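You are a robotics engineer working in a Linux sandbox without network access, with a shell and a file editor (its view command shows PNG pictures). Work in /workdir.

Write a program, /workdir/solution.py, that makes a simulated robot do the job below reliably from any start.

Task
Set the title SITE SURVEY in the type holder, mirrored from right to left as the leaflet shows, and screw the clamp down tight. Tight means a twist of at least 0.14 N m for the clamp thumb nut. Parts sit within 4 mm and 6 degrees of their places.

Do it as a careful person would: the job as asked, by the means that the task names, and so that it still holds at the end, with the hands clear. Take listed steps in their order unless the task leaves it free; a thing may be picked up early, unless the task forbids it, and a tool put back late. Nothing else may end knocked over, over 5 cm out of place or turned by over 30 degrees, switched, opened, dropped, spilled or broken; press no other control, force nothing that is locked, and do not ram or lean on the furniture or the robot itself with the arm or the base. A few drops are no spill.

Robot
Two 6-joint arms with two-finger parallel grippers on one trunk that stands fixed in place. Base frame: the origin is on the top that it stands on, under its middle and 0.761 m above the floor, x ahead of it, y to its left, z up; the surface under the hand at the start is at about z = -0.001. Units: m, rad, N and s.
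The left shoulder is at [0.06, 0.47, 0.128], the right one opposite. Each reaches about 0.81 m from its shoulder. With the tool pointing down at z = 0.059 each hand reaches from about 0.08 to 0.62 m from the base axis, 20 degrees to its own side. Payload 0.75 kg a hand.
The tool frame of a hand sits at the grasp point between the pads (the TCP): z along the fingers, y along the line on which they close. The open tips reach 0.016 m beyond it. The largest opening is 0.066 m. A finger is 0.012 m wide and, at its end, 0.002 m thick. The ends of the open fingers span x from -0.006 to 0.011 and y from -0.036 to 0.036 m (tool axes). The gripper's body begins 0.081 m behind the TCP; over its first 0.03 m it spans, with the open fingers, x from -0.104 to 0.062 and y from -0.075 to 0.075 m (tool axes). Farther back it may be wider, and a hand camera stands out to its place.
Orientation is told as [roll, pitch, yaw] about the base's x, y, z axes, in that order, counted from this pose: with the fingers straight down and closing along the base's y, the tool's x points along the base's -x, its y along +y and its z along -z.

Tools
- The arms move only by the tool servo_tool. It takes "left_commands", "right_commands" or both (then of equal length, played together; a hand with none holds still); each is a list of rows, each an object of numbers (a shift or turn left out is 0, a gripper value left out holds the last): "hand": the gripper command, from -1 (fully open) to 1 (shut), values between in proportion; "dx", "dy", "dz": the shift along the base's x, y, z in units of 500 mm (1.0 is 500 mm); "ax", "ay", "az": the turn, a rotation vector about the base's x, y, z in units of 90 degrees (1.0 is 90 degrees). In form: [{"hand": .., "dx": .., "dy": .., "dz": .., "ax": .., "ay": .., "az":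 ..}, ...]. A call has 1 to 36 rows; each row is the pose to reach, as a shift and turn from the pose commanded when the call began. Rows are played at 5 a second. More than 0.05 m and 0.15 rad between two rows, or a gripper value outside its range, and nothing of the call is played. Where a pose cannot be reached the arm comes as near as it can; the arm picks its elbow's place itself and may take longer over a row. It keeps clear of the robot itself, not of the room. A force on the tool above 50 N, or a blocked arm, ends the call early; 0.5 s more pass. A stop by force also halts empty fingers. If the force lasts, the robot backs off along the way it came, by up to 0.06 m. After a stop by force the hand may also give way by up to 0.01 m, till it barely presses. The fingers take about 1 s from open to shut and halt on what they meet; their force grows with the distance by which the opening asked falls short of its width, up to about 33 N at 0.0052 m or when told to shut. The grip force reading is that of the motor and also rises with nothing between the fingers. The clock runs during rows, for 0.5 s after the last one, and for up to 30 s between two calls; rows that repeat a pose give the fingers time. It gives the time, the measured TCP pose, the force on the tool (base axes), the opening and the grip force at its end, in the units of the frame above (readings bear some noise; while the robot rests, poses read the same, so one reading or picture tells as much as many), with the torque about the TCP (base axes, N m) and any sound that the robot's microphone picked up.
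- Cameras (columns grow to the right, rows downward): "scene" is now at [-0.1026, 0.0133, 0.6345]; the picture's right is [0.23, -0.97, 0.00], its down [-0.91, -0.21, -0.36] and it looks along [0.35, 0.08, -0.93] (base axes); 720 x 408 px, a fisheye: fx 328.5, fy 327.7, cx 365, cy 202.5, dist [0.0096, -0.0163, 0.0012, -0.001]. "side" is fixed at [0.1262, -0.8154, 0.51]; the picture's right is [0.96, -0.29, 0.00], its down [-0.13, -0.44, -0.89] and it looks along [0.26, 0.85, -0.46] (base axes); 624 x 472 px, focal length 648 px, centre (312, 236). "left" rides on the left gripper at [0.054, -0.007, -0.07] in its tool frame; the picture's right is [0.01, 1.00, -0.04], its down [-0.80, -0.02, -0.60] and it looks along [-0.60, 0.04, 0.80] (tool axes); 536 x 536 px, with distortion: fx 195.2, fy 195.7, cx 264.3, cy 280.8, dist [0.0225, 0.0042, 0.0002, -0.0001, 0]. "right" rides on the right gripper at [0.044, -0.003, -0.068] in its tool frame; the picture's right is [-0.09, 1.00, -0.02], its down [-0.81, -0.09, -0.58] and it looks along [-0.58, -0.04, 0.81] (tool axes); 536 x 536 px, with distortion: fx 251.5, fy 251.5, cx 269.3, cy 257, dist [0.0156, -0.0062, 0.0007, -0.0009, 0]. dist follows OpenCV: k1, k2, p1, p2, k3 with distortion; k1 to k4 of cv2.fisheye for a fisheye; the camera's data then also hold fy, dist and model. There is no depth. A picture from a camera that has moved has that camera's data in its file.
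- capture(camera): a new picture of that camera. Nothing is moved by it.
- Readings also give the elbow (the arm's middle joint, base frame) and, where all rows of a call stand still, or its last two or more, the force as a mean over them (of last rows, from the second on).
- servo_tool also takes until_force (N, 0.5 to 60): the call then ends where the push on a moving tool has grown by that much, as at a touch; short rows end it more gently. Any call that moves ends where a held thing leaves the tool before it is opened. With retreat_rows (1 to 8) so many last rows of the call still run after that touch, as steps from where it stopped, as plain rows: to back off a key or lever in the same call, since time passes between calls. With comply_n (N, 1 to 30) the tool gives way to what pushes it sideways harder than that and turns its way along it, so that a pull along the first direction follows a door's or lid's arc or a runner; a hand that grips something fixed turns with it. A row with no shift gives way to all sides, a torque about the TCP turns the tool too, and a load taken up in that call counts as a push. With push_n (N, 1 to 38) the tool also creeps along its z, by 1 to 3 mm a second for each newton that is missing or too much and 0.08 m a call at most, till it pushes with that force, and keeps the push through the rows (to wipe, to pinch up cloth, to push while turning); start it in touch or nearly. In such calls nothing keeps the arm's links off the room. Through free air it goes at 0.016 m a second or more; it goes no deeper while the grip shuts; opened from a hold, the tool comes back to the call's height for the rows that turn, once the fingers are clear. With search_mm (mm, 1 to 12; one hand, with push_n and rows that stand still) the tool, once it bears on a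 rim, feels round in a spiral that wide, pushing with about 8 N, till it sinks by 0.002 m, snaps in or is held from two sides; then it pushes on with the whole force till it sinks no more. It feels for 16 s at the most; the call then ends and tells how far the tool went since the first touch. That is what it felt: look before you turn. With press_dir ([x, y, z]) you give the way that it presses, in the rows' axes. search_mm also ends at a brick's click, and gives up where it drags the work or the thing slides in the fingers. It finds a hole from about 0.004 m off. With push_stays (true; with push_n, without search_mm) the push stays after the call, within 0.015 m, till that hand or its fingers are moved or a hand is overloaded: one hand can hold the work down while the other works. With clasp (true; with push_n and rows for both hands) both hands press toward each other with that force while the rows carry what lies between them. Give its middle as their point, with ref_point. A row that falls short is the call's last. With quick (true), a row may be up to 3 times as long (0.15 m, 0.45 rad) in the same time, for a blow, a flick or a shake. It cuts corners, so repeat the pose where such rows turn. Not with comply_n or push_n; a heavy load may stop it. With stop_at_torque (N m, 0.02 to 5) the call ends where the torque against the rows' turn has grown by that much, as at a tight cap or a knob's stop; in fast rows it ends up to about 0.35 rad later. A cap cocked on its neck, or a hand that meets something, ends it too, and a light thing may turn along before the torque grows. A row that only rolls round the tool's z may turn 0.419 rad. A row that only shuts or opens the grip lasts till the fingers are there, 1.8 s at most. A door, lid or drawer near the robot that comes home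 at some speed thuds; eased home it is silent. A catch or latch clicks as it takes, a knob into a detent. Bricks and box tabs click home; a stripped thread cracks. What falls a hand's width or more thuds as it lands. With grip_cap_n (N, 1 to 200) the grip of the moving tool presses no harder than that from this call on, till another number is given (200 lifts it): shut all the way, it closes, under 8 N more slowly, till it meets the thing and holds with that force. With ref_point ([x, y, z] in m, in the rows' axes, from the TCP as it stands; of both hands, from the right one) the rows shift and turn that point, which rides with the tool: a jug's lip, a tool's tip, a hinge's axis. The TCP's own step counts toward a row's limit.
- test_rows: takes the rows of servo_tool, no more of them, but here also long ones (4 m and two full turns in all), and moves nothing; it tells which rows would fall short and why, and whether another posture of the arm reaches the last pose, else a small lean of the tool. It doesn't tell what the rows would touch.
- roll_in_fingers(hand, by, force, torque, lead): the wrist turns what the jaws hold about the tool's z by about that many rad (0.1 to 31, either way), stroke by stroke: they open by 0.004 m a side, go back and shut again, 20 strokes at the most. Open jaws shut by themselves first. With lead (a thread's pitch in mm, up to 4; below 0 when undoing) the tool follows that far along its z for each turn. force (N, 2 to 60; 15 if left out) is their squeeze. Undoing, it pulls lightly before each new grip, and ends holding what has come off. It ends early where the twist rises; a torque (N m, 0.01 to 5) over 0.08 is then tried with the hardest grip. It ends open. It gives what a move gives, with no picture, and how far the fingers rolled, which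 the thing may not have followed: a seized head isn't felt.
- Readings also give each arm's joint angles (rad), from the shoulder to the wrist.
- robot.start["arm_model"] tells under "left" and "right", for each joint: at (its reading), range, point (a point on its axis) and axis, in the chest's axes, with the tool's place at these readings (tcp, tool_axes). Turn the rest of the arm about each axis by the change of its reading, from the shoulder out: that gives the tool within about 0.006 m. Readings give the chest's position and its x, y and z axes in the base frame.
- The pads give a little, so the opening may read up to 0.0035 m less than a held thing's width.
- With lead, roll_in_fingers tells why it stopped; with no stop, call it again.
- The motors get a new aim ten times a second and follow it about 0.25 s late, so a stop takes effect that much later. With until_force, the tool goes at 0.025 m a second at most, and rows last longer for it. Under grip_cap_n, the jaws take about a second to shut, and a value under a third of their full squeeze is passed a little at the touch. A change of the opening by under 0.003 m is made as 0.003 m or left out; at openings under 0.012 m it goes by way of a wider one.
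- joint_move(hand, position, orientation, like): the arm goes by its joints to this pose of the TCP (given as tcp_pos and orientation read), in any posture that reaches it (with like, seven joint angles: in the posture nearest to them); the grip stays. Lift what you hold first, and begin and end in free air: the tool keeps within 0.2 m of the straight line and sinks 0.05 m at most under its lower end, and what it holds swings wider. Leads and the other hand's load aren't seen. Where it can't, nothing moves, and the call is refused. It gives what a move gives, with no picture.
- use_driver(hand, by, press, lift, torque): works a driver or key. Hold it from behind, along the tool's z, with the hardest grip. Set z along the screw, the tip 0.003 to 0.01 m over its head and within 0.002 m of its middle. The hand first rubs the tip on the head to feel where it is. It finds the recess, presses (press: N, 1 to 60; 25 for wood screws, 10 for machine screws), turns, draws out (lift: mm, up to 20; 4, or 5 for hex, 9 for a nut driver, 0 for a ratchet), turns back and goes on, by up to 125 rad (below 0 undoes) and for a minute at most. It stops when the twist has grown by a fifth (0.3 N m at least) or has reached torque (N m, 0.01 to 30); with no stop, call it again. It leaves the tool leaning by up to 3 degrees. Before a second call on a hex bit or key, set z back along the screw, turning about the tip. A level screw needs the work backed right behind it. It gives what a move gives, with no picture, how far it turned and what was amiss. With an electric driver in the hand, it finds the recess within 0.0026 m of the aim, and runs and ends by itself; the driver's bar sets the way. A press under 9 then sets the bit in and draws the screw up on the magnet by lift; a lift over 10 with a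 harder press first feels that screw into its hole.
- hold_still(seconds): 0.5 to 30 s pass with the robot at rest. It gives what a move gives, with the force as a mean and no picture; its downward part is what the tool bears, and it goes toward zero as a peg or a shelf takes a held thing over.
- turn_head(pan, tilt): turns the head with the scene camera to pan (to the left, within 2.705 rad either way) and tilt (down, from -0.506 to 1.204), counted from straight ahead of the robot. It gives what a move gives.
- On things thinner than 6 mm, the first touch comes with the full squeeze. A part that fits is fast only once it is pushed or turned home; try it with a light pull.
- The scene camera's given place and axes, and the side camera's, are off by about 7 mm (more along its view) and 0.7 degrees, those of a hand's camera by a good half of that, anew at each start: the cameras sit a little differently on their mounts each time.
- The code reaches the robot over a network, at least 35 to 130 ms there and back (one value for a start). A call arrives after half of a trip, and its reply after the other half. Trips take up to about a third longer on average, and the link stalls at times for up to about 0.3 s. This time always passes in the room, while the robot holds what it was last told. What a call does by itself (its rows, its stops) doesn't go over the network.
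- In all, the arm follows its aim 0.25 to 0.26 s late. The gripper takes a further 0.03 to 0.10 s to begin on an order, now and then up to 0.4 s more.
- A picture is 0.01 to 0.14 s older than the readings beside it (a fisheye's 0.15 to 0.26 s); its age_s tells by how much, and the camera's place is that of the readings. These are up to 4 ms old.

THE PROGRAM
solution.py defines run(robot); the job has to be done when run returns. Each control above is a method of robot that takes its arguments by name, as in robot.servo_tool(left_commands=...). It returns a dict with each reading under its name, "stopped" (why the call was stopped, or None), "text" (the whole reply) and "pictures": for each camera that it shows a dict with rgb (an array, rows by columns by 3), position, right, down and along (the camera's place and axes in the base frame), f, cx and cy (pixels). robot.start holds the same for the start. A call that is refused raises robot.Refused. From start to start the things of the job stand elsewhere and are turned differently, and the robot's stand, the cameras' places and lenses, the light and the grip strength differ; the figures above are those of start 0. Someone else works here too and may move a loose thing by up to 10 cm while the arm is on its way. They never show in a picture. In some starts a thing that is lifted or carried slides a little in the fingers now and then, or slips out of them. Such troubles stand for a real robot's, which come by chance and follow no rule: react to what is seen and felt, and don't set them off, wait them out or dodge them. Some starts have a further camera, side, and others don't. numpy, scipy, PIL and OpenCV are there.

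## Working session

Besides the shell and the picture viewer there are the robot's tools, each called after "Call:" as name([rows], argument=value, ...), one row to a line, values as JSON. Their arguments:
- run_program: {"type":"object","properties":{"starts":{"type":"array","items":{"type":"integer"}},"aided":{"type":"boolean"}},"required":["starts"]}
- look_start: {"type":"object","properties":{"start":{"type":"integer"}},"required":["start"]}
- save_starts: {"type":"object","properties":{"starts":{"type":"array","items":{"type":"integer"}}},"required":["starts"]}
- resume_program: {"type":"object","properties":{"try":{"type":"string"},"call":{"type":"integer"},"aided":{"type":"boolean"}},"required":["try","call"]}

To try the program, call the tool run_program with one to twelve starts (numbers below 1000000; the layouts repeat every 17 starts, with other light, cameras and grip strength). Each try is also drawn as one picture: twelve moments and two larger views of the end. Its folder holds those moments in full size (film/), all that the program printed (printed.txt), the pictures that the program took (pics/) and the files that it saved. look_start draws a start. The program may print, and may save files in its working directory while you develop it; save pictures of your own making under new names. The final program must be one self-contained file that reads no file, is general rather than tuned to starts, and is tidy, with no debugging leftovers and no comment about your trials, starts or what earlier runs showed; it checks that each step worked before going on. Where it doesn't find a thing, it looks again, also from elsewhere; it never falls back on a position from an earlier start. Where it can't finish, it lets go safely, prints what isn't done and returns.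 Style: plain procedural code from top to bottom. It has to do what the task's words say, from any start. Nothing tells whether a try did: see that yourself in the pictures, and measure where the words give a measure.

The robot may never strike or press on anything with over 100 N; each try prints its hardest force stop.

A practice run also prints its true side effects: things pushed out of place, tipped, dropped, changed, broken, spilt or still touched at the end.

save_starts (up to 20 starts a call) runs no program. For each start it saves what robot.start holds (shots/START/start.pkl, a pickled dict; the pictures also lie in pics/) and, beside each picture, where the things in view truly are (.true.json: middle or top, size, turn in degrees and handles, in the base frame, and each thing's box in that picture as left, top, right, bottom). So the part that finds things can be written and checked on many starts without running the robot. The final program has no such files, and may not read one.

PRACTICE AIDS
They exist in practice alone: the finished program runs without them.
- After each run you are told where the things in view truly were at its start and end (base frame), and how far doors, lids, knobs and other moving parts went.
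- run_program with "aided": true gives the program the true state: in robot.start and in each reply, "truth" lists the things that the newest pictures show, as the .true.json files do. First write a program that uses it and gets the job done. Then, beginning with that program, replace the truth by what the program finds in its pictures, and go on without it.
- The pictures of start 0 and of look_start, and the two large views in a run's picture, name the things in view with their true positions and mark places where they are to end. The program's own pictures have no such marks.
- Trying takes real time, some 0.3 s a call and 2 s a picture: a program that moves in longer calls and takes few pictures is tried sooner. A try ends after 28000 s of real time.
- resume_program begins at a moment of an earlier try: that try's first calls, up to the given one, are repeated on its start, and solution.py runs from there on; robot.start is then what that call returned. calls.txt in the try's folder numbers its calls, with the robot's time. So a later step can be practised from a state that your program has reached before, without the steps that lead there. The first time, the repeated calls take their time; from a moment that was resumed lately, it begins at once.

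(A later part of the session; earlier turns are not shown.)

```bash
cd /workdir && ls src dev && wc -l src/*.py && cat src/a_geom.py src/b_move.py
```

```text
dev:
avg.pkl
base.py
cen.pkl
crop.py
data.py
dbg.py
faces.pkl
found.pkl
jl.py
jl2.py
kin.py
log.txt
meas.py
mont.py
poses4.pkl
t1.py
t10.py
t11.py
t12.py
t13.py
t14.py
t15.py
t16.py
t17.py
t18.py
t19.py
t2.py
t20.py
t21.py
t22.py
t23.py
t24.py
t25.py
t26.py
t27.py
t28.py
t29.py
t3.py
t30.py
t4.py
t5.py
t6.py
t7.py
t8.py
t9.py
truth.py
vis.py

src:
a_geom.py
b_move.py
c_cam.py
d_shape.py
debug.py
e_find.py
f_plan.py
g_handle.py
h_clamp.py
i_main.py
x_collect.py
x_fric.py
x_ik.py
x_main.py
x_shape.py
x_t1.py
x_t2.py
x_t3.py
  186 src/a_geom.py
  141 src/b_move.py
  217 src/c_cam.py
  265 src/d_shape.py
   60 src/debug.py
  243 src/e_find.py
  158 src/f_plan.py
  209 src/g_handle.py
  201 src/h_clamp.py
   79 src/i_main.py
   47 src/x_collect.py
   10 src/x_fric.py
   14 src/x_ik.py
   14 src/x_main.py
   21 src/x_shape.py
    7 src/x_t1.py
    7 src/x_t2.py
   30 src/x_t3.py
 1909 total
"""Sets the title SITE SURVEY in the type holder and screws the clamp down.

Lengths are millimetres and poses are 4 x 4 matrices. The work is laid out in the frame of the
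mat: x away from the robot, y to its left, z up, scaled so that a grid square is 20 wide. The
grid tells where a hand camera truly is, and each picture refines the calibration of its arm.
"""
import functools
import itertools

import cv2
import numpy as np
from scipy.spatial.transform import Rotation

# The robot.
SHOULDER = np.array([60.0, 470.0, 128.0])
UPPER_ARM, FOREARM, HAND, CRANK = np.hypot(60, 300), 300.0, 200.0, np.arctan2(60, 300)
JOINT_LOW = np.array([-1.0, -1.3, 0.42, -1.5, 0.35, -2.95])
JOINT_HIGH = np.array([2.0, 1.15, 2.66, 1.5, 2.13, 2.95])
JOINT_SCATTER = np.array([2.0, 3.0, 4.0, 2.2, 3.7, 2.5]) / 1000
# Lag of each joint behind its command: constant, by load, by direction, by both. Learnt on the way.
USUAL_LAG = np.array([[0, 0, 6, 0], [0, -18, 0, 11], [0, -11, 7, 0], [0, 0, 2, 0], [0, 0, 1, 0], [0, 0, 6, 0]]) / 1000
LAG_SPREAD = np.array([[2, 0, 3, 0], [3, 4, 2, 3], [3, 3, 3, 0], [3, 0, 2, 0], [3, 8, 1, 0], [2, 0, 3, 0]]) / 1000
TOOL_DOWN = np.diag([-1.0, 1.0, -1.0])
FULL_GAP = 66.0

# The mat.
PITCH = 20.0
MAT_X, MAT_Y, MAT_THICKNESS = (-170.0, 170.0), (-400.0, 400.0), 6.0
EX, EY, EZ = np.eye(3)
HALF_TURN = np.diag([-1.0, -1, 1, 1])


class Failure(Exception):
    """A step could not be done."""


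class Mishap(Failure):
    """A step went wrong, but may be tried again."""


# ---------------------------------------------------------------- geometry

def turn(vector):
    return cv2.Rodrigues(np.asarray(vector, float))[0]


def turn_vector(matrix):
    return Rotation.from_matrix(matrix[:3, :3]).as_rotvec()


def pose(position=(0, 0, 0), axes=np.eye(3)):
    result = np.eye(4)
    result[:3, :3], result[:3, 3] = axes, position
    return result


def inverse(frame):
    return pose(-frame[:3, :3].T @ frame[:3, 3], frame[:3, :3].T)


def apply(frame, points):
    return np.asarray(points, float) @ frame[:3, :3].T + frame[:3, 3]


def shifted(frame, shift):
    return pose(frame[:3, 3] + shift, frame[:3, :3])


def unit(vectors):
    return vectors / (np.linalg.norm(vectors, axis=-1, keepdims=True) + 1e-12)


def yaw_of(frame):
    return np.arctan2(frame[1, 0], frame[0, 0])


def tilt_of(frame):
    return np.arccos(np.clip(frame[2, 2], -1, 1))


# ---------------------------------------------------------------- arm model

def shoulder_of(arm):
    return SHOULDER * [1, arm['side'], 1]


def forward(arm, q):
    """Tool pose in the base frame at the joint angles q."""
    way = -arm['side'] * EZ
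    swing = turn(q[0] * way)
    fore = swing @ turn((q[1] + q[2]) * EY)
    wrist = shoulder_of(arm) + UPPER_ARM * swing @ turn((q[1] + CRANK) * EY)[:, 2] + FOREARM * fore[:, 2]
    axes = fore @ turn(q[3] * way) @ turn(q[4] * EY) @ turn(q[5] * way)
    return pose(wrist + HAND * axes[:, 2], axes)


def backward(arm, tool):
    """Joint angles for a tool pose in the base frame; the elbow is straight if it is too far."""
    wrist = tool[:3, 3] - HAND * tool[:3, 2] - shoulder_of(arm)
    bend = np.arccos(np.clip((wrist @ wrist - UPPER_ARM ** 2 - FOREARM ** 2) / (2 * UPPER_ARM * FOREARM), -1, 1))
    swing = np.arctan2(wrist[1], wrist[0])
    upper = (np.arctan2(np.hypot(wrist[0], wrist[1]), wrist[2])
             - np.arctan2(FOREARM * np.sin(bend), UPPER_ARM + FOREARM * np.cos(bend)))
    rest = (turn(swing * EZ) @ turn((upper + bend) * EY)).T @ tool[:3, :3]
    way = -arm['side']
    return np.array([way * swing, upper - CRANK, bend + CRANK, way * np.arctan2(rest[1, 2], rest[0, 2]),
                     tilt_of(rest), way * np.arctan2(rest[2, 1], -rest[2, 0])])


# A calibration holds the mat's origin, yaw and scale, the joints' offsets and sag, and the
# error of the camera's mount.
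ORIGIN, YAW, SCALE, OFFSETS, SAG, MOUNT_SHIFT, MOUNT_TURN = (
    slice(0, 3), 3, 4, slice(5, 11), slice(11, 14), slice(14, 17), slice(17, 20))
CALIBRATION_SPREAD = np.r_[30, 30, 12, 0.06, 0.04, 0.005, 0.01, 0.01, 0.04, 0.07, 0.04,
                           [0.005] * 3, [5] * 3, [0.008] * 3]
MAT_SLIDE = np.r_[1, 1, 0, 0.004, np.zeros(16)]


def joint_errors(q, cal):
    levers = np.sin([q[1] + CRANK, q[1] + q[2], q[1] + q[2] + q[4]]) * cal[SAG]
    return cal[OFFSETS] + [0, levers[0], levers[1], 0, levers[2], 0]


def base_to_mat(frame, cal):
    axes = turn(-cal[YAW] * EZ)
    return pose(axes @ (frame[:3, 3] - cal[ORIGIN]) / cal[SCALE], axes @ frame[:3, :3])


def tool_pose(arm, q=None):
    """Where the tool truly is on the mat when its joints read q."""
    q = arm['q'] if q is None else q
    return base_to_mat(forward(arm, q + joint_errors(q, arm['cal'])), arm['cal'])


def mount_of(arm, cal):
    return pose(arm['mount'][:3, 3] + cal[MOUNT_SHIFT], turn(cal[MOUNT_TURN]) @ arm['mount'][:3, :3])


def camera_pose(arm, q, cal):
    return base_to_mat(forward(arm, q + joint_errors(q, cal)) @ mount_of(arm, cal), cal)


def joints_for(arm, tool):
    """The joint readings at which the tool truly has this pose on the mat."""
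    cal = arm['cal']
    axes = turn(cal[YAW] * EZ)
    q = backward(arm, pose(cal[ORIGIN] + cal[SCALE] * axes @ tool[:3, 3], axes @ tool[:3, :3]))
    return q - joint_errors(q, cal)


def joint_margin(arm, tool):
    """How far the nearest joint stays from its limit; below zero the pose is out of reach."""
    q = joints_for(arm, tool)
    return min((q - JOINT_LOW).min(), (JOINT_HIGH - q).min())


def within_reach(arm, tool):
    """The tool pose, leaned away from the shoulder as far as the arm's length asks."""
    outward = unit((tool[:3, 3] - base_to_mat(pose(shoulder_of(arm)), arm['cal'])[:3, 3]) * [1, 1, 0])
    for _ in range(40):
        if joints_for(arm, tool)[2] >= JOINT_LOW[2]:
            break
        tool = pose(tool[:3, 3], turn(0.02 * np.cross(outward, EZ)) @ tool[:3, :3])
    return tool


def refine_calibration(arm, misfit, limit=25, drift=0):
    """One step of an iterated Kalman filter; misfit(cal) gives errors in units of their noise, and
    the mat may have slid by `drift`. Errors with a mean square over the limit are not believed."""
    prior, cal, cov = arm['cal'], arm['cal'], arm['cal_cov'] + np.diag((drift * MAT_SLIDE) ** 2)
    for _ in range(3):
        error = misfit(cal)
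        steps = np.diag(CALIBRATION_SPREAD * 1e-3)
        slope = np.array([(misfit(cal + step) - error) / step.sum() for step in steps]).T
        spread = slope @ cov @ slope.T + np.eye(len(error))
        gain = cov @ slope.T @ np.linalg.inv(spread)
        surprise = error + slope @ (prior - cal)
        cal = prior - gain @ surprise
    DEBUG('grid chi', drift, surprise @ np.linalg.solve(spread, surprise) / len(error))
    if surprise @ np.linalg.solve(spread, surprise) > limit * len(error):
        return False
    keep = np.eye(len(cal)) - gain @ slope
    arm['cal'], arm['cal_cov'] = cal, keep @ cov @ keep.T + gain @ gain.T
    return True


# ---------------------------------------------------------------- moving

def note(arm, reply):
    """Takes this arm's readings from a reply."""
    name = arm['name']
    axes = Rotation.from_euler('xyz', reply[name + '_orientation']).as_matrix() @ TOOL_DOWN
    arm['q'] = backward(arm, pose(1000 * np.array(reply[name + '_tcp_pos']), axes))
    arm['gap'] = 1000 * reply[name + '_finger_gap']
    arm['reply'] = reply
    DEBUG_note(arm, reply)
    return reply


def joint_move(arm, q):
    """Moves by the joints, after which the commanded pose is known exactly."""
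    tool = forward(arm, q)
    angles = Rotation.from_matrix(tool[:3, :3] @ TOOL_DOWN).as_euler('xyz')
    reply = arm['robot'].joint_move(hand=arm['name'], position=(tool[:3, 3] / 1000).tolist(),
                                    orientation=angles.tolist(), like=np.insert(q, 2, 0).tolist())
    arm['aim'] = q
    note(arm, reply)


def play(arm, aims, gap=None, **options):
    """Plays commanded joint angles as rows."""
    stations, aims = [arm['aim']] + list(aims), []
    for before, after in zip(stations, stations[1:]):
        step = inverse(forward(arm, before)) @ forward(arm, after)
        most = 0.44 if options.get('quick') else 0.146
        parts = int(max(np.linalg.norm(step[:3, 3]) / 48, max(np.linalg.norm(turn_vector(step)), abs(after[5] - before[5])) / most)) + 1
        aims += [before + (after - before) * (i + 1) / parts for i in range(parts)]
    for first in range(0, len(aims), 36):
        start, rows = forward(arm, arm['aim']), []
        for q in aims[first:first + 36]:
            tool = forward(arm, q)
            values = np.r_[(tool[:3, 3] - start[:3, 3]) / 500, turn_vector(tool @ inverse(start)) / (np.pi / 2)]
            rows.append(dict(zip(('dx', 'dy', 'dz', 'ax', 'ay', 'az'), values.tolist())))
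            if gap is not None:
                rows[-1]['hand'] = float(np.clip(1 - 2 * gap / FULL_GAP, -1, 1))
        reply = arm['robot'].servo_tool(**{arm['name'] + '_commands': rows}, **options)
        arm['aim'] = q
        note(arm, reply)
        if reply['stopped'] or 'out of reach' in reply['text']:
            arm['aim'] = arm['q']
            raise Mishap('the %s arm was stopped: %s' % (arm['name'], reply['stopped'] or 'out of reach'))


def path(arm, start, goal, speed):
    """Joint angles along a straight line of the tool between two postures."""
    a, b = tool_pose(arm, start), tool_pose(arm, goal)
    swing = np.linalg.norm(a[:3, 2] - b[:3, 2]) + abs(goal[5] - start[5]) + 0.5 * abs(goal[0] - start[0])
    count = int(np.ceil(max(np.linalg.norm(b[:3, 3] - a[:3, 3]) / speed, swing / 0.13, 1)))
    result = []
    for share in np.arange(1, count) / count:
        rough = tool_pose(arm, start + share * (goal - start))
        blend = a + share * (b - a)
        axes = turn(np.cross(rough[:3, 2], unit(blend[:3, 2]))) @ rough[:3, :3]
        q = joints_for(arm, within_reach(arm, pose(blend[:3, 3], axes)))
        q[5] = start[5] + share * (goal[5] - start[5])
        result.append(q)
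    return result + [goal]


def friction_terms(q, ways):
    """For each joint, the terms on which its lag behind the command depends: load and direction."""
    fore = np.sin(q[1] + q[2])
    load = np.array([0, 0.6 * (np.sin(q[1] + CRANK) + fore), fore, 0, np.sin(q[1] + q[2] + q[4]), 0])
    return np.c_[np.ones(6), load, ways, ways * load]


def aim_for(arm, q, ways):
    """The command under which joints moving these ways come to rest at q."""
    return q + (friction_terms(q, ways) * arm['lag']).sum(1)


def learn_friction(arm, ways, distance):
    """Updates the estimate of the joints' lag after a move through free air."""
    terms = friction_terms(arm['q'], ways)
    arm['lag_cov'][:, 0, 0] += (0.0004 + 0.00001 * min(distance, 100)) ** 2
    for joint in np.flatnonzero(np.abs(ways) > 0.9):
        cov, term = arm['lag_cov'][joint], terms[joint]
        gain = cov @ term / (term @ cov @ term + JOINT_SCATTER[joint] ** 2)
        error = arm['aim'][joint] - arm['q'][joint] - term @ arm['lag'][joint]
        arm['lag'][joint] += gain * np.clip(error, -0.015, 0.015)
        cov -= np.outer(gain, term @ cov)


def go(arm, *tools, speed=35, gap=None, free=True):
    """Moves the tool in straight lines, by `speed` per row; `free` says that nothing will be touched."""
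    distance = np.linalg.norm(tools[-1][:3, 3] - tool_pose(arm)[:3, 3])
    stations = [arm['q']]
    for tool in tools:
        goal = joints_for(arm, within_reach(arm, tool))
        stations += path(arm, stations[-1], goal, speed)
    ways = [np.clip((after - before) / 0.002, -1, 1) for before, after in zip(stations, stations[1:])]
    aims = [aim_for(arm, q, way) for q, way in zip(stations[1:], ways)]
    if np.abs(goal - stations[-2]).max() > 0.04:
        aims[-1:] = [aims[-1] + share * (stations[-2] - goal) for share in (0.3, 0.06, 0)]
    play(arm, aims, gap)
    if free:
        learn_friction(arm, ways[-1], distance)


def offset(frame, goal):
    """The shift and the turn that bring a frame to the goal."""
    return np.r_[goal[:3, 3] - frame[:3, 3], turn_vector(goal @ inverse(frame))]


def nudge(arm, tool, free=True, gap=None):
    """One small move toward a pose. Sticky joints that are near enough are left at rest."""
    now, weights = tool_pose(arm), np.r_[1, 1, 1, 60, 60, 100]
    slope = np.array([weights * offset(now, tool_pose(arm, arm['q'] + step)) for step in 1e-4 * np.eye(6)]).T / 1e-4
    wanted = slope @ (joints_for(arm, tool) - arm['q'])
    choices = []
    for swing, upper, fore, roll in np.ndindex(2, 2, 2, 2):
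        moving = np.array([swing, upper, fore, 1, 1, roll])
        change = moving * np.linalg.lstsq(slope * moving, wanted, rcond=None)[0]
        choices.append((np.sum((slope @ change - wanted) ** 2) + np.sum((slope * moving * JOINT_SCATTER) ** 2) / 4,
                        change))
    change = min(choices, key=lambda choice: choice[0])[1]
    play(arm, [aim_for(arm, arm['q'] + change, np.sign(change))], gap)
    if free:
        learn_friction(arm, np.sign(change), 0)


def settle(arm, tool, tolerance=(1.0, 1.0, 1.0), tries=8):
    """Corrects the tool in free air till it is within the tolerance along each axis of the mat."""
    for k in range(tries):
        error = offset(tool_pose(arm), tool)
        DEBUG_settle(k, error)
        if (np.abs(error) < np.r_[tolerance, 0.02, 0.02, 0.012]).all():
            return True
        nudge(arm, tool)
    return False


def relax(arm, gap=None, **options):
    """Commands the pose that the hand has, so that it presses on nothing."""
    play(arm, [aim_for(arm, arm['q'], np.zeros(6))], gap, **options)
```

```bash
cd /workdir && cat src/c_cam.py src/d_shape.py
```

```text
# ---------------------------------------------------------------- cameras

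def lens_of(picture):
    matrix = np.array([[picture['f'], 0, picture['cx']], [0, picture.get('fy', picture['f']), picture['cy']], [0, 0, 1]])
    return matrix, np.array(picture.get('dist', np.zeros(5)), float)


def stated_camera(picture):
    axes = np.array([picture['right'], picture['down'], picture['along']]).T
    return pose(1000 * np.array(picture['position']), Rotation.from_matrix(axes).as_matrix())


def rays_of(view, pixels):
    """Directions, in the camera's axes, in which these pixels look."""
    flat = cv2.undistortPoints(np.asarray(pixels, float).reshape(-1, 1, 2), *view['lens']).reshape(-1, 2)
    return np.c_[flat, np.ones(len(flat))]


def project(view, points, camera=None):
    """Pixels at which points on the mat appear."""
    matrix, (k1, k2, p1, p2, k3) = view['lens']
    local = apply(inverse(view['camera'] if camera is None else camera), points)
    depth = np.maximum(local[..., 2], 1e-3)
    x, y = np.clip(local[..., 0] / depth, -9, 9), np.clip(local[..., 1] / depth, -9, 9)
    r2 = np.minimum(x * x + y * y, 4.5)
    radial = 1 + r2 * (k1 + r2 * (k2 + r2 * k3))
    u = x * radial + 2 * p1 * x * y + p2 * (r2 + 2 * x * x)
    v = y * radial + 2 * p2 * x * y + p1 * (r2 + 2 * y * y)
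    return np.stack([matrix[0, 0] * u + matrix[0, 2], matrix[1, 1] * v + matrix[1, 2]], -1)


def on_level(view, pixels, height):
    """Points at this height over the mat that these pixels show."""
    rays = rays_of(view, pixels) @ view['camera'][:3, :3].T
    eye = view['camera'][:3, 3]
    return eye + rays * ((height - eye[2]) / np.minimum(rays[:, 2:], -1e-3))


def sample(image, pixels):
    """Image values at pixels given in an array of any shape; zero outside the image."""
    flat = pixels.reshape(-1, pixels.shape[-2], 2).astype(np.float32)
    values = cv2.remap(image, flat[..., 0], flat[..., 1], cv2.INTER_LINEAR)
    return values.reshape(pixels.shape[:-1] + image.shape[2:])


def blur(image, sigma):
    return cv2.GaussianBlur(np.asarray(image, np.float32), (0, 0), sigma)


def grow(mask, size):
    return cv2.dilate(mask.astype(np.uint8), np.ones((size, size), np.uint8)) > 0


def blue_mask(rgb):
    smooth = blur(rgb, 1.5)
    return (smooth[..., 2] - smooth[..., 0] > 0.2 * (smooth[..., 2] + 25)) & (smooth[..., 2] > 40)


def grid_marks(rgb):
    """Pixels on the mat's grid lines, and the lines' directions there."""
    inside = ~grow(~blue_mask(rgb), 11)
    inside[:5] = inside[-5:] = inside[:, :5] = inside[:, -5:] = False
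    if inside.sum() < 2000:
        return np.zeros((0, 2)), np.zeros((0, 2))
    grey = np.log(blur(rgb @ [0.4, 0.4, 0.2], 1.6) + 15)
    gx, gy = cv2.Sobel(grey, -1, 1, 0) / 8, cv2.Sobel(grey, -1, 0, 1) / 8
    xx, yy, xy = (cv2.Sobel(grey, -1, *order) / 4 for order in ((2, 0), (0, 2), (1, 1)))
    double = np.arctan2(-2 * xy, yy - xx)
    weight = inside * np.maximum(np.hypot((xx - yy) / 2, xy) - (xx + yy) / 2, 0) ** 2
    across = np.arctan2(blur(weight * np.sin(double), 3), blur(weight * np.cos(double), 3)) / 2
    nx, ny = np.cos(across), np.sin(across)
    ridge = -(xx * nx * nx + 2 * xy * nx * ny + yy * ny * ny)
    offset = (gx * nx + gy * ny) / np.maximum(ridge, 1e-6)
    on = inside & (np.abs(offset) < 0.55) & (ridge > max(0.003, np.percentile(ridge[inside], 85)))
    v, u = np.nonzero(on)
    return np.c_[u + (offset * nx)[on], v + (offset * ny)[on]], np.c_[-ny[on], nx[on]]


def camera_from_grid(view):
    """The camera's pose from the grid, nearest to the expected one, with its covariance; or None."""
    pixels, along = grid_marks(view['rgb'])
    if len(pixels) < 400:
        return None
    rays = rays_of(view, pixels)
    normals, rays = unit(np.cross(rays, rays_of(view, pixels + along))), unit(rays)
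    eye, axes = view['camera'][:3, 3], view['camera'][:3, :3]

    # The directions of the lines give the camera's axes.
    each = np.arange(len(rays))
    for tolerance in (0.25, 0.2, 0.15, 0.1, 0.07, 0.05, 0.05, 0.04, 0.04):
        normal, ray = normals @ axes.T, rays @ axes.T
        sine = np.sqrt(1.001 - ray[:, :2] ** 2)
        way = np.argmin(np.abs(normal[:, :2]) / sine, 1)
        error = (normal[:, :2] / sine)[each, way]
        slope = np.cross(normal, np.eye(3)[way]) / sine[each, way][:, None]
        axes = turn(robust_step(slope, error, tolerance)[0]) @ axes
    good = (np.abs(error) < 0.15) & (ray[:, 2] < -0.3)
    rays, way, each = rays[good], 1 - way[good], np.arange(good.sum())
    if min((way == 0).sum(), (way == 1).sum()) < 100:
        return None

    # Their spacing gives its height, and their phase its place within a square.
    ray = rays @ axes.T
    run = -ray[each, way] / ray[:, 2]
    heights = eye[2] * np.exp(np.linspace(-0.2, 0.2, 101))
    waves = np.exp(2j * np.pi * np.outer(heights, run) / PITCH) / (1 + run * run) @ np.eye(2)[way]
    best = np.argmax(np.abs(waves).sum(1))
    phase = -np.angle(waves[best]) / (2 * np.pi) * PITCH
    eye = np.r_[phase + PITCH * np.round((eye[:2] - phase) / PITCH), heights[best]]

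    for tolerance in (4, 3, 2, 1.5, 1, 1, 0.7, 0.7):
        ray = rays @ axes.T
        run = -ray[each, way] / ray[:, 2]
        pull = -eye[2] / ray[:, 2:] * np.c_[np.eye(2)[way], run]
        pixels_per_mm = view['lens'][0][0, 0] / rays[:, 2] / np.linalg.norm((pull @ axes)[:, :2], axis=1)
        error = ((eye[way] + eye[2] * run + PITCH / 2) % PITCH - PITCH / 2) * pixels_per_mm
        slope = np.c_[np.eye(2)[way], run, np.cross(ray, pull)] * pixels_per_mm[:, None]
        step, cov = robust_step(slope, error, tolerance)
        eye, axes = eye + step[:3], turn(step[3:]) @ axes
    if min(np.mean(np.abs(error[way == k]) < 1) for k in (0, 1)) < 0.6:
        return None
    eye[:2] -= PITCH * np.round((eye[:2] - view['camera'][:2, 3]) / PITCH)
    return pose(eye, axes), cov


def robust_step(slope, error, tolerance, stiffness=1e-6):
    """A Gauss-Newton step that pays little heed to errors beyond the tolerance, and its covariance."""
    weight = 1 / (1 + (error / tolerance) ** 2) ** 2
    cov = np.linalg.inv(slope.T @ (slope * weight[:, None]) + stiffness * np.eye(slope.shape[1]))
    return -cov @ slope.T @ (weight * error), cov


def look(arm):
    """Takes a picture with the arm's camera, finds where it was taken and learns from that."""
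    picture = arm['robot'].capture(camera=arm['name'])['pictures'][arm['name']]
    q = backward(arm, stated_camera(picture) @ inverse(arm['mount']))
    view = {'rgb': np.asarray(picture['rgb'], np.float32), 'lens': lens_of(picture),
            'camera': camera_pose(arm, q, arm['cal']), 'gap': arm['gap'], 'located': False}
    DEBUG_picture(arm, picture, view)
    found = camera_from_grid(view)
    if found:
        seen, cov = found
        whiten = np.linalg.inv(np.linalg.cholesky(2 * cov + np.diag([0.25] * 3 + [0.0012] * 3) ** 2))

        def misfit(cal):
            expected = camera_pose(arm, q, cal)
            return whiten @ np.r_[expected[:3, 3] - seen[:3, 3], turn_vector(expected @ inverse(seen))]

        DEBUG('grid', seen[:3, 3] - view['camera'][:3, 3], np.degrees(turn_vector(seen @ inverse(view['camera']))), np.sqrt(np.diag(cov))[:3])
        view['located'] = refine_calibration(arm, misfit, 2.5, 0.1) or refine_calibration(arm, misfit, 25, 3)
        sharp = view['located'] and np.trace(cov[:3, :3]) < 0.3 ** 2
        view['camera'] = seen if sharp else camera_pose(arm, q, arm['cal'])
    view['tool'] = view['camera'] @ inverse(camera_pose(arm, q, arm['cal'])) @ tool_pose(arm, q)
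    prepare(view, view['camera'] @ inverse(mount_of(arm, arm['cal'])))
    DEBUG_view(arm, view)
    return view


def find_mat(robot):
    """The mat's rough middle and yaw in the base frame, from the head's camera."""
    for pan, tilt in ((0.0, 0.95), (0.25, 1.1), (-0.25, 0.8)):
        robot.turn_head(pan=pan, tilt=tilt)
        robot.hold_still(seconds=0.5)
        picture = robot.capture(camera='scene')['pictures']['scene']
        count, labels, stats, _ = cv2.connectedComponentsWithStats(
            (~grow(~blue_mask(picture['rgb']), 3)).astype(np.uint8))
        camera = stated_camera(picture)
        for label in 1 + np.argsort(-stats[1:, cv2.CC_STAT_AREA])[:3]:
            pixels = np.argwhere(labels == label)[:, None, ::-1].astype(float)
            flat = cv2.fisheye.undistortPoints(np.ascontiguousarray(pixels), *lens_of(picture)).reshape(-1, 2)
            rays = np.c_[flat, np.ones(len(flat))] @ camera[:3, :3].T
            points = camera[:2, 3] - rays[:, :2] * camera[2, 3] / np.minimum(rays[:, 2:], -0.05)
            middle, sides, angle = cv2.minAreaRect(points.astype(np.float32))
            DEBUG('mat', middle, sides, angle)
            if 600 < max(sides) < 950 and 250 < min(sides) < 420:
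                return np.r_[middle, 0], np.radians((angle + 45) % 90 - 45), max(sides) / np.ptp(MAT_Y)
    raise Failure('the mat with the type was not found')


def anchor_grid(arm, views):
    """Grid squares are all alike: the mat's edges tell by how many the views are off."""
    across, along = np.linspace(-160, 160, 40), arm['side'] * np.linspace(0, 390, 40)
    edges = [(np.c_[np.full(40, MAT_X[0]), along, np.zeros(40)], -EX),
             (np.c_[across, np.full(40, arm['side'] * MAT_Y[1]), np.zeros(40)], arm['side'] * EY)]
    shades = [blue_mask(view['rgb']) * np.float32(2) - (view['rgb'].max(2) > 70) for view in views]
    shift = np.zeros(3)
    for edge, outward in edges:
        scores = {}
        for step in PITCH * np.arange(-4, 5):
            strips = edge + np.array([step - 6, step + 10])[:, None, None] * outward
            seen = [sample(shade, project(view, strips)) for shade, view in zip(shades, views)]
            scores[step] = sum(np.sum((inner > 0.5) & (outer < -0.5)) for inner, outer in seen)
        DEBUG('anchor', list(map(int, scores.values())))
        if max(scores.values()) < 10:
            raise Mishap('the edges of the mat were not seen')
        shift += max(scores, key=scores.get) * outward
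    for view in views:
        view['camera'] = pose(-shift) @ view['camera']
    change = np.eye(len(arm['cal']))
    moved = turn(arm['cal'][YAW] * EZ) @ shift
    change[ORIGIN, SCALE], change[ORIGIN, YAW] = moved, arm['cal'][SCALE] * np.cross(EZ, moved)
    arm['cal'][ORIGIN] += arm['cal'][SCALE] * moved
    arm['cal_cov'] = change @ arm['cal_cov'] @ change.T


def new_arm(robot, name):
    arm = {'robot': robot, 'name': name, 'side': 1 if name == 'left' else -1,
           'cal': np.zeros(len(CALIBRATION_SPREAD)), 'cal_cov': np.diag(CALIBRATION_SPREAD ** 2),
           'lag': USUAL_LAG.copy(), 'lag_cov': np.array([np.diag(spread ** 2) for spread in LAG_SPREAD])}
    arm['cal'][SCALE] = 1
    note(arm, robot.start)
    picture = robot.start['pictures'].get(name) or robot.capture(camera=name)['pictures'][name]
    arm['mount'] = inverse(forward(arm, arm['q'])) @ stated_camera(picture)
    arm['parked'] = backward(arm, pose([300, 440 * arm['side'], 230], TOOL_DOWN))
    return arm


# ---------------------------------------------------------------- shapes and their fit to pictures

# A part's frame lies in its middle. On a letter, x points to the glyph's top and z out of its face.
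TITLE = 'SITE SURVEY'
SPACER, NUT, BAR, HOLDER = ' ', 'nut', 'bar', 'holder'
ORDER = list(TITLE) + [BAR, NUT, NUT]
BODY, TYPE_HEIGHT, RELIEF, STROKE = 21.0, 23.2, 2.5, 3.0
WIDTHS = {'S': 15.0, 'I': 9.0, 'T': 15.8, 'E': 13.6, 'U': 17.0, 'R': 16.4, 'V': 18.1, 'Y': 17.7, 'A': 20.0, 'L': 13.0}
SIZES = {kind: np.array([BODY, width, TYPE_HEIGHT]) for kind, width in WIDTHS.items()}
SIZES.update({SPACER: np.array([BODY, 10.6, 18.8]), NUT: np.array([22.0, 22, 20]), BAR: np.array([30.1, 156.4, 8])})
# The strokes of the mirrored glyphs, as (right, up) from the middle of the face.
GLYPHS = {
    'S': [[(-5.6, 3.1), (-3.2, 5.1), (0, 5.8), (3.5, 5), (5.3, 2.8), (3.5, 0.6), (-3.5, -0.6), (-5.3, -2.8),
           (-3.5, -5), (0, -5.8), (3.2, -5.1), (5.6, -3.1)]],
    'I': [[(0, -7.2), (0, 7.2)]],
    'T': [[(-6.9, 5.7), (6.9, 5.7)], [(0, 5.7), (0, -7.2)]],
    'E': [[(4.4, -7.2), (4.4, 7.2)], [(4.4, 5.7), (-5.9, 5.7)], [(4.4, 0), (-4.1, 0)], [(4.4, -5.7), (-5.9, -5.7)]],
    'U': [[(-6, 7.2), (-6, -2), (-4.5, -4.2), (-1.8, -5.6), (1.8, -5.6), (4.5, -4.2), (6, -2), (6, 7.2)]],
    'R': [[(5.7, -7.2), (5.7, 7.2)], [(5.7, 5.7), (-3.3, 5.7), (-5.5, 4), (-5.5, 1.7), (-3.3, 0), (5.7, 0)],
          [(0.6, 0), (-6.4, -6.6)]],
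    'V': [[(-7.2, 6.9), (0, -5.7), (7.2, 6.9)]],
    'Y': [[(-7.3, 6.6), (0, -0.5), (7.3, 6.6)], [(0, -0.5), (0, -7.2)]],
    'A': [[(-8.4, -7.1), (0, 6.6), (8.4, -7.1)], [(-5.5, -2.3), (5.5, -2.3)]],
    'L': [[(4, 7.6), (4, -7.6)], [(4, -6), (-5.7, -6)]]}
# The holder, in a frame of its own that lies close to the mat's.
PLATE_X, PLATE_END, FLOOR = (-31.7, 29.8), 95.9, 9.4
LIP_X, LIP_TOP, WALL_X, WALL_TOP, CHANNEL_END = (-3.4, -0.4), 11.4, 21.0, 18.5, 82.4
STUD_X, STUD_Y, STUD_TOP, BORE, BORE_X = -18.8, 52.0, 29.0, 3.25, -3.0
HANDLE = (83, 0, 13), (98, 24, 26)
HOLDER_BOXES = [((-1, 0, FLOOR / 2), (61.5, 2 * PLATE_END, FLOOR)), HANDLE,
                ((WALL_X + 4.4, 0, WALL_TOP / 2), (8.8, 2 * PLATE_END, WALL_TOP)),
                ((np.mean(LIP_X), 0, LIP_TOP / 2), (np.ptp(LIP_X), 2 * PLATE_END, LIP_TOP))]
HOLDER_BOXES += [((9, side * (CHANNEL_END + 6.75), WALL_TOP / 2), (24.5, 13.5, WALL_TOP)) for side in (-1, 1)]
HOLDER_BOXES += [((STUD_X, side * STUD_Y, STUD_TOP / 2), (5, 5, STUD_TOP)) for side in (-1, 1)]
# The mat, the table and the leaflet on its stand.
SURROUNDINGS = [(pose([0, 0, -50]), (np.ptp(MAT_X), np.ptp(MAT_Y), 100)),
                (pose([0, 0, -50 - MAT_THICKNESS]), (2000, 2000, 100)),
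                (pose([225, 0, 0], turn(0.4 * EY)), (40, 500, 540))]
# The fingertips in the tool's frame: how far they reach, and their two corners.
TIP_Z, TIP_X = 15.7, (-1.4, 9.1)


def outline(corners, faces=(EZ, EZ), bright=0, step=1.0):
    """Edge points along a polyline: place, direction, the faces that meet there, and whether the
    left side is the brighter one (1), the right (-1) or either (0)."""
    rows = []
    for a, b in zip(np.asarray(corners, float), np.asarray(corners, float)[1:]):
        count = max(int(np.linalg.norm(b - a) / step), 1)
        rows += [np.r_[a + (b - a) * (i + 0.5) / count, unit(b - a), faces[0], faces[1], bright] for i in range(count)]
    return np.array(rows)


def circle(middle, radius, bright=0, face=EZ):
    angles = np.linspace(0, 2 * np.pi, 33)
    return outline(middle + radius * np.c_[np.cos(angles), face[2] * np.sin(angles), 0 * angles], (face, face), bright)


def box_edges(low, high, step=1.5):
    edges, middle, half = [], (low + high) / 2, (high - low) / 2
    for along, first, second in ((EX, EY, EZ), (EY, EZ, EX), (EZ, EX, EY)):
        for faces in ((first, second), (first, -second), (-first, second), (-first, -second)):
            centre = middle + half * (faces[0] + faces[1])
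            edges.append(outline([centre - (half - 1) * along, centre + (half - 1) * along], faces, 0, step))
    return np.vstack(edges)


def glyph_distance(kind, x, y):
    """How far points on a letter's face lie outside its glyph."""
    points, distance = np.stack([-y, x], -1), np.inf
    for stroke in map(np.array, GLYPHS[kind]):
        for a, b in zip(stroke, stroke[1:]):
            way, local = unit(b - a), points - (a + b) / 2
            distance = np.minimum(distance, np.maximum(np.abs(local @ way) - np.linalg.norm(b - a) / 2,
                                                       np.abs(local @ [-way[1], way[0]]) - STROKE / 2))
        for joint in stroke[1:-1]:
            distance = np.minimum(distance, np.linalg.norm(points - joint, axis=-1) - STROKE / 2)
    return distance


def glyph_edges(kind):
    edges = []
    for stroke in GLYPHS[kind]:
        line = np.array([(up, -right, TYPE_HEIGHT / 2) for right, up in stroke])
        for a, b in zip(line, line[1:]):
            left = STROKE / 2 * np.cross(EZ, unit(b - a))
            edges.append(outline([a - left, b - left, b + left, a + left, a - left], bright=1, step=0.6))
    edges = np.vstack(edges)
    outside = edges[:, :3] + 0.5 * np.cross(edges[:, 3:6], EZ)
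    return edges[glyph_distance(kind, outside[:, 0], outside[:, 1]) > 0.45]


def holder_edges():
    lines = [[(x, -PLATE_END, z), (x, PLATE_END, z)] for x, z in ((PLATE_X[0], FLOOR), (PLATE_X[1], WALL_TOP))]
    lines += [[(x, -CHANNEL_END, z), (x, CHANNEL_END, z)] for x, z in ((WALL_X, WALL_TOP),)]
    edges = [outline(line, step=4) for line in lines]
    for side in (-1, 1):
        edges.append(outline([(PLATE_X[0], side * PLATE_END, FLOOR), (LIP_X[0] - 6, side * PLATE_END, FLOOR)], step=2))
        edges.append(outline([(WALL_X, side * CHANNEL_END, WALL_TOP), (LIP_X[0], side * CHANNEL_END, WALL_TOP),
                              (LIP_X[0], side * PLATE_END, WALL_TOP), (PLATE_X[1], side * PLATE_END, WALL_TOP)], step=2))
    return np.vstack(edges)


def finger_edges(gap):
    """The outline of the two dark fingertips as the hand's camera sees it."""
    corners = np.array([(TIP_X[1] + 2.7, 7.7, TIP_Z - 15), (TIP_X[1], -0.1, TIP_Z), (TIP_X[0], -0.1, TIP_Z),
                        (TIP_X[0] - 5.1, 1.3, TIP_Z - 15)]) + gap / 2 * EY
    return np.vstack([outline(corners * [1, side, 1], (-EZ, -EZ), -side) for side in (-1, 1)])


@functools.cache
def edges_of(kind):
    if kind == HOLDER:
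        return holder_edges()
    half = SIZES[kind] / 2
    if kind == NUT:
        return np.vstack([circle(half * EZ, half[0] - 0.2), circle(half * EZ, BORE, -1)])
    if kind == BAR:
        return np.vstack([edge for side in (-1, 1) for edge in (
            outline(half * [(side, 1, 1), (side, -1, 1)], step=2.5), outline(half * [(1, side, 1), (-1, side, 1)]),
            circle([BORE_X, side * STUD_Y, half[2]], BORE, -1))])
    if kind == SPACER:
        return box_edges(-half, half, 1.0)
    return np.vstack([glyph_edges(kind), box_edges(-half, half - RELIEF * EZ)])


def prepare(view, tool):
    """Adds to a view its edge images and the mask of what the fingers leave free."""
    view['light'] = blur(view['rgb'] ** 2, 0.8)
    tone = np.log(np.sqrt(view['light']) + 60)
    gx, gy = cv2.Sobel(tone, -1, 1, 0) / 8, cv2.Sobel(tone, -1, 0, 1) / 8
    energy = (gx * gx + gy * gy).sum(2)
    level = np.maximum(energy, 2 * blur(energy, 1.5)) + 0.045 ** 2
    view['edges'] = blur(np.dstack([(gx * gx - gy * gy).sum(2) / level, 2 * (gx * gy).sum(2) / level,
                                    gx[..., 0] / np.sqrt(level / 2), gy[..., 0] / np.sqrt(level / 2)]), 1.3)
    view['free'] = np.zeros(energy.shape, np.float32)
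    view['free'][4:-4, 4:-4] = 1
    tip = np.array([(TIP_X[0] - 0.7, -0.8, TIP_Z + 0.7), (TIP_X[1] + 0.7, -0.8, TIP_Z + 0.7)] * 2)
    root = np.array([(-29, 5, -60), (-29, 90, -60), (26, 90, -40), (26, 20, -40)])
    for side in (-1, 1):
        hull = (np.linspace(tip, root, 6).reshape(-1, 3) + view['gap'] / 2 * EY) * [1, side, 1]
        cv2.fillConvexPoly(view['free'], cv2.convexHull(np.round(project(view, apply(tool, hull))).astype(np.int32)), 0)


def seen_edges(view, edges, frames):
    """For one frame or many: the edge points, their pixels, the normals to their left, and which are in sight."""
    axes, places = np.swapaxes(frames[..., :3, :3], -1, -2), frames[..., None, :3, 3]
    points = edges[:, :3] @ axes + places
    sight = unit(view['camera'][:3, 3] - points)
    facing = np.maximum((sight * (edges[:, 6:9] @ axes)).sum(-1), (sight * (edges[:, 9:12] @ axes)).sum(-1))
    pixels = project(view, points)
    normals = unit(project(view, points + 0.2 * edges[:, 3:6] @ axes) - pixels)[..., ::-1] * [1, -1]
    in_sight = (facing > np.where(edges[:, 12] == 0, 0.08, 0.3)) & (sample(view['free'], pixels) > 0.9)
    return points, pixels, normals, in_sight


def support(views, edges, frames):
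    """How well the pictures' edges bear out each of these frames of a shape."""
    total, count = np.zeros(len(frames)), np.zeros(len(frames))
    for view in views:
        _, pixels, normals, in_sight = seen_edges(view, edges, frames)
        found, nx, ny = sample(view['edges'], pixels), normals[..., 0], normals[..., 1]
        either = found[..., 0] * (nx * nx - ny * ny) + found[..., 1] * 2 * nx * ny
        signed = edges[:, 12] * (found[..., 2] * nx + found[..., 3] * ny)
        total += (np.where(edges[:, 12] == 0, either, signed) * in_sight).sum(1)
        count += in_sight.sum(1)
    return total / (count + 0.1 * len(edges))


def unhidden(view, points):
    """Which points are not behind one of the boxes that the view is known to show."""
    sight = unit(view['camera'][:3, 3] - points)
    result = np.ones(len(points), bool)
    for frame, size in view.get('boxes', ()):
        walls = np.outer([-0.5, 0.5], size)[:, None] - apply(inverse(frame), points + 1.5 * sight)
        enters, leaves = np.sort(walls / (sight @ frame[:3, :3] + 1e-9), 0)
        result &= np.maximum(enters.max(1), 0) > leaves.min(1)
    return result


def edge_errors(view, edges, frame, reach):
    """Seeks each edge within `reach` to either side. Gives the errors in pixels, their slopes with
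    respect to a shift and a turn of the frame, and how clear each edge is."""
    points, pixels, normals, in_sight = seen_edges(view, edges, frame)
    in_sight &= unhidden(view, points)
    if in_sight.sum() < 8:
        return np.zeros(0), np.zeros((0, 6)), np.zeros(0)
    points, pixels, normals, bright = points[in_sight], pixels[in_sight], normals[in_sight], edges[in_sight, 12:]
    slope = np.stack([((project(view, points + 0.01 * way) - pixels) * normals).sum(1) for way in np.eye(3)], 1) / 0.01
    span = np.maximum(reach * np.linalg.norm(slope, axis=1, keepdims=True), 1.5)
    steps = np.arange(-2 * np.ceil(min(span.max(), 40)) - 2, 2 * np.ceil(min(span.max(), 40)) + 3) / 2
    line = pixels[:, None] + steps[:, None] * normals[:, None]
    aside = (normals[:, ::-1] * [1, -1])[:, None]
    profile = (sample(view['light'], line + 0.8 * aside) + sample(view['light'], line - 0.8 * aside)) / 2
    rise, steps = profile[:, 2:] - profile[:, :-2], steps[2:-2]
    strength = np.where(bright == 0, np.linalg.norm(rise, axis=2), np.maximum(bright * (rise @ [0.8, 0.6, 0.3]), 0))
    before, here, after = strength[:, :-2], strength[:, 1:-1], strength[:, 2:]
    contrast = here / (2 * profile[:, 2:-2].mean(2) + 4000)
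    peaks = (here >= before) & (here > after) & (np.abs(steps) <= span)
    merit = peaks * np.sqrt(contrast) * np.exp(-(steps / span) ** 2)
    best = np.arange(len(merit)), merit.argmax(1)
    found = steps[best[1]] + 0.25 * (after - before)[best] / np.maximum((2 * here - before - after)[best], 1e-6)
    clear = peaks[best] * contrast[best] ** 2 / (contrast[best] ** 2 + 0.04 ** 2)
    return np.where(clear > 0, -found, 9), np.c_[slope, np.cross(points - frame[:3, 3], slope)], clear


LEVEL = np.eye(6)[[0, 1, 5]] * [5, 5, 0, 0, 0, 0.3]
FREELY = np.diag([5, 5, 5, 0.3, 0.3, 0.3])


def fit(views, edges, frame, freedom=LEVEL, reaches=(2.5, 1.5, 1, 0.6)):
    """Moves a shape's frame till its edges lie on the pictures' edges. Each row of `freedom` is a
    shift and turn that it may well take. Gives the frame and the share of the edges that were found."""
    moved, share = np.zeros(len(freedom)), 0.0
    for reach in reaches if views else ():
        error, slope, clear = map(np.concatenate, zip(*[edge_errors(view, edges, frame, reach) for view in views]))
        if len(error) < 0.1 * len(edges):
            return frame, 0.0
        tolerance = np.maximum(0.6 * reach * np.linalg.norm(slope[:, :3], axis=1), 0.9)
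        slope, step = slope @ freedom.T, np.zeros(len(freedom))
        for _ in range(4):
            weight = clear / (1 + ((error + slope @ step) / tolerance) ** 2) ** 2 / 3
            step = -np.linalg.solve(slope.T @ (slope * weight[:, None]) + np.eye(len(step)),
                                    slope.T @ (weight * error) + moved)
        moved, change = moved + step, step @ freedom
        frame = pose(frame[:3, 3] + change[:3], turn(change[3:]) @ frame[:3, :3])
        share = np.sum(clear * np.exp(-((error + slope @ step) / 1.2) ** 2)) / len(error)
    return frame, share


def frames_around(frame, shifts, turns=(0.0,)):
    """The frame under each of these shifts and each of these turns about the vertical."""
    frames = np.repeat([pose(frame[:3, 3], turn(angle * EZ) @ frame[:3, :3]) for angle in turns], len(shifts), 0)
    frames[:, :3, 3] += np.tile(shifts, (len(turns), 1))
    return frames


def lattice(reach, step):
    """Shifts, `step` apart, that go as far along each axis as `reach` tells."""
    ranges = [step * np.arange(-(far // step), far // step + 1) for far in reach]
    return np.stack(np.meshgrid(*ranges, indexing='ij'), -1).reshape(-1, 3)


def search(views, edges, frames, freedom=LEVEL, tries=3):
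    """Fits a shape, setting out from those of the frames that look best."""
    sparse = edges[::max(len(edges) // 60, 1)]
    scores = np.concatenate([support(views, sparse, frames[i:i + 1000]) for i in range(0, len(frames), 1000)])
    fits = []
    for _ in range(tries):
        best = frames[scores.argmax()]
        fits.append(fit(views, edges, best, freedom))
        scores[np.abs((frames - best) * [12, 12, 12, 1]).max((1, 2)) < 2.5] = -1
    return max(fits, key=lambda found: found[1])


def find_fingertips(arm, view, reach):
    """Refines the camera's place on the hand by where it sees the open fingertips."""
    tool = view['camera'] @ inverse(mount_of(arm, arm['cal']))
    unmasked = dict(view, free=np.ones_like(view['free']))
    frames = frames_around(tool, lattice([reach] * 3, 1.5))
    tool, share = search([unmasked], finger_edges(view['gap']), frames, FREELY[:3], 1)
    tips = apply(inverse(view['camera']) @ tool, [4, 0, 10])
    DEBUG('tips', share, apply(mount_of(arm, arm['cal']), tips) - [4, 0, 10])
    return share > 0.75 and refine_calibration(arm, lambda cal: (apply(mount_of(arm, cal), tips) - [4, 0, 10]) / 0.3)
```

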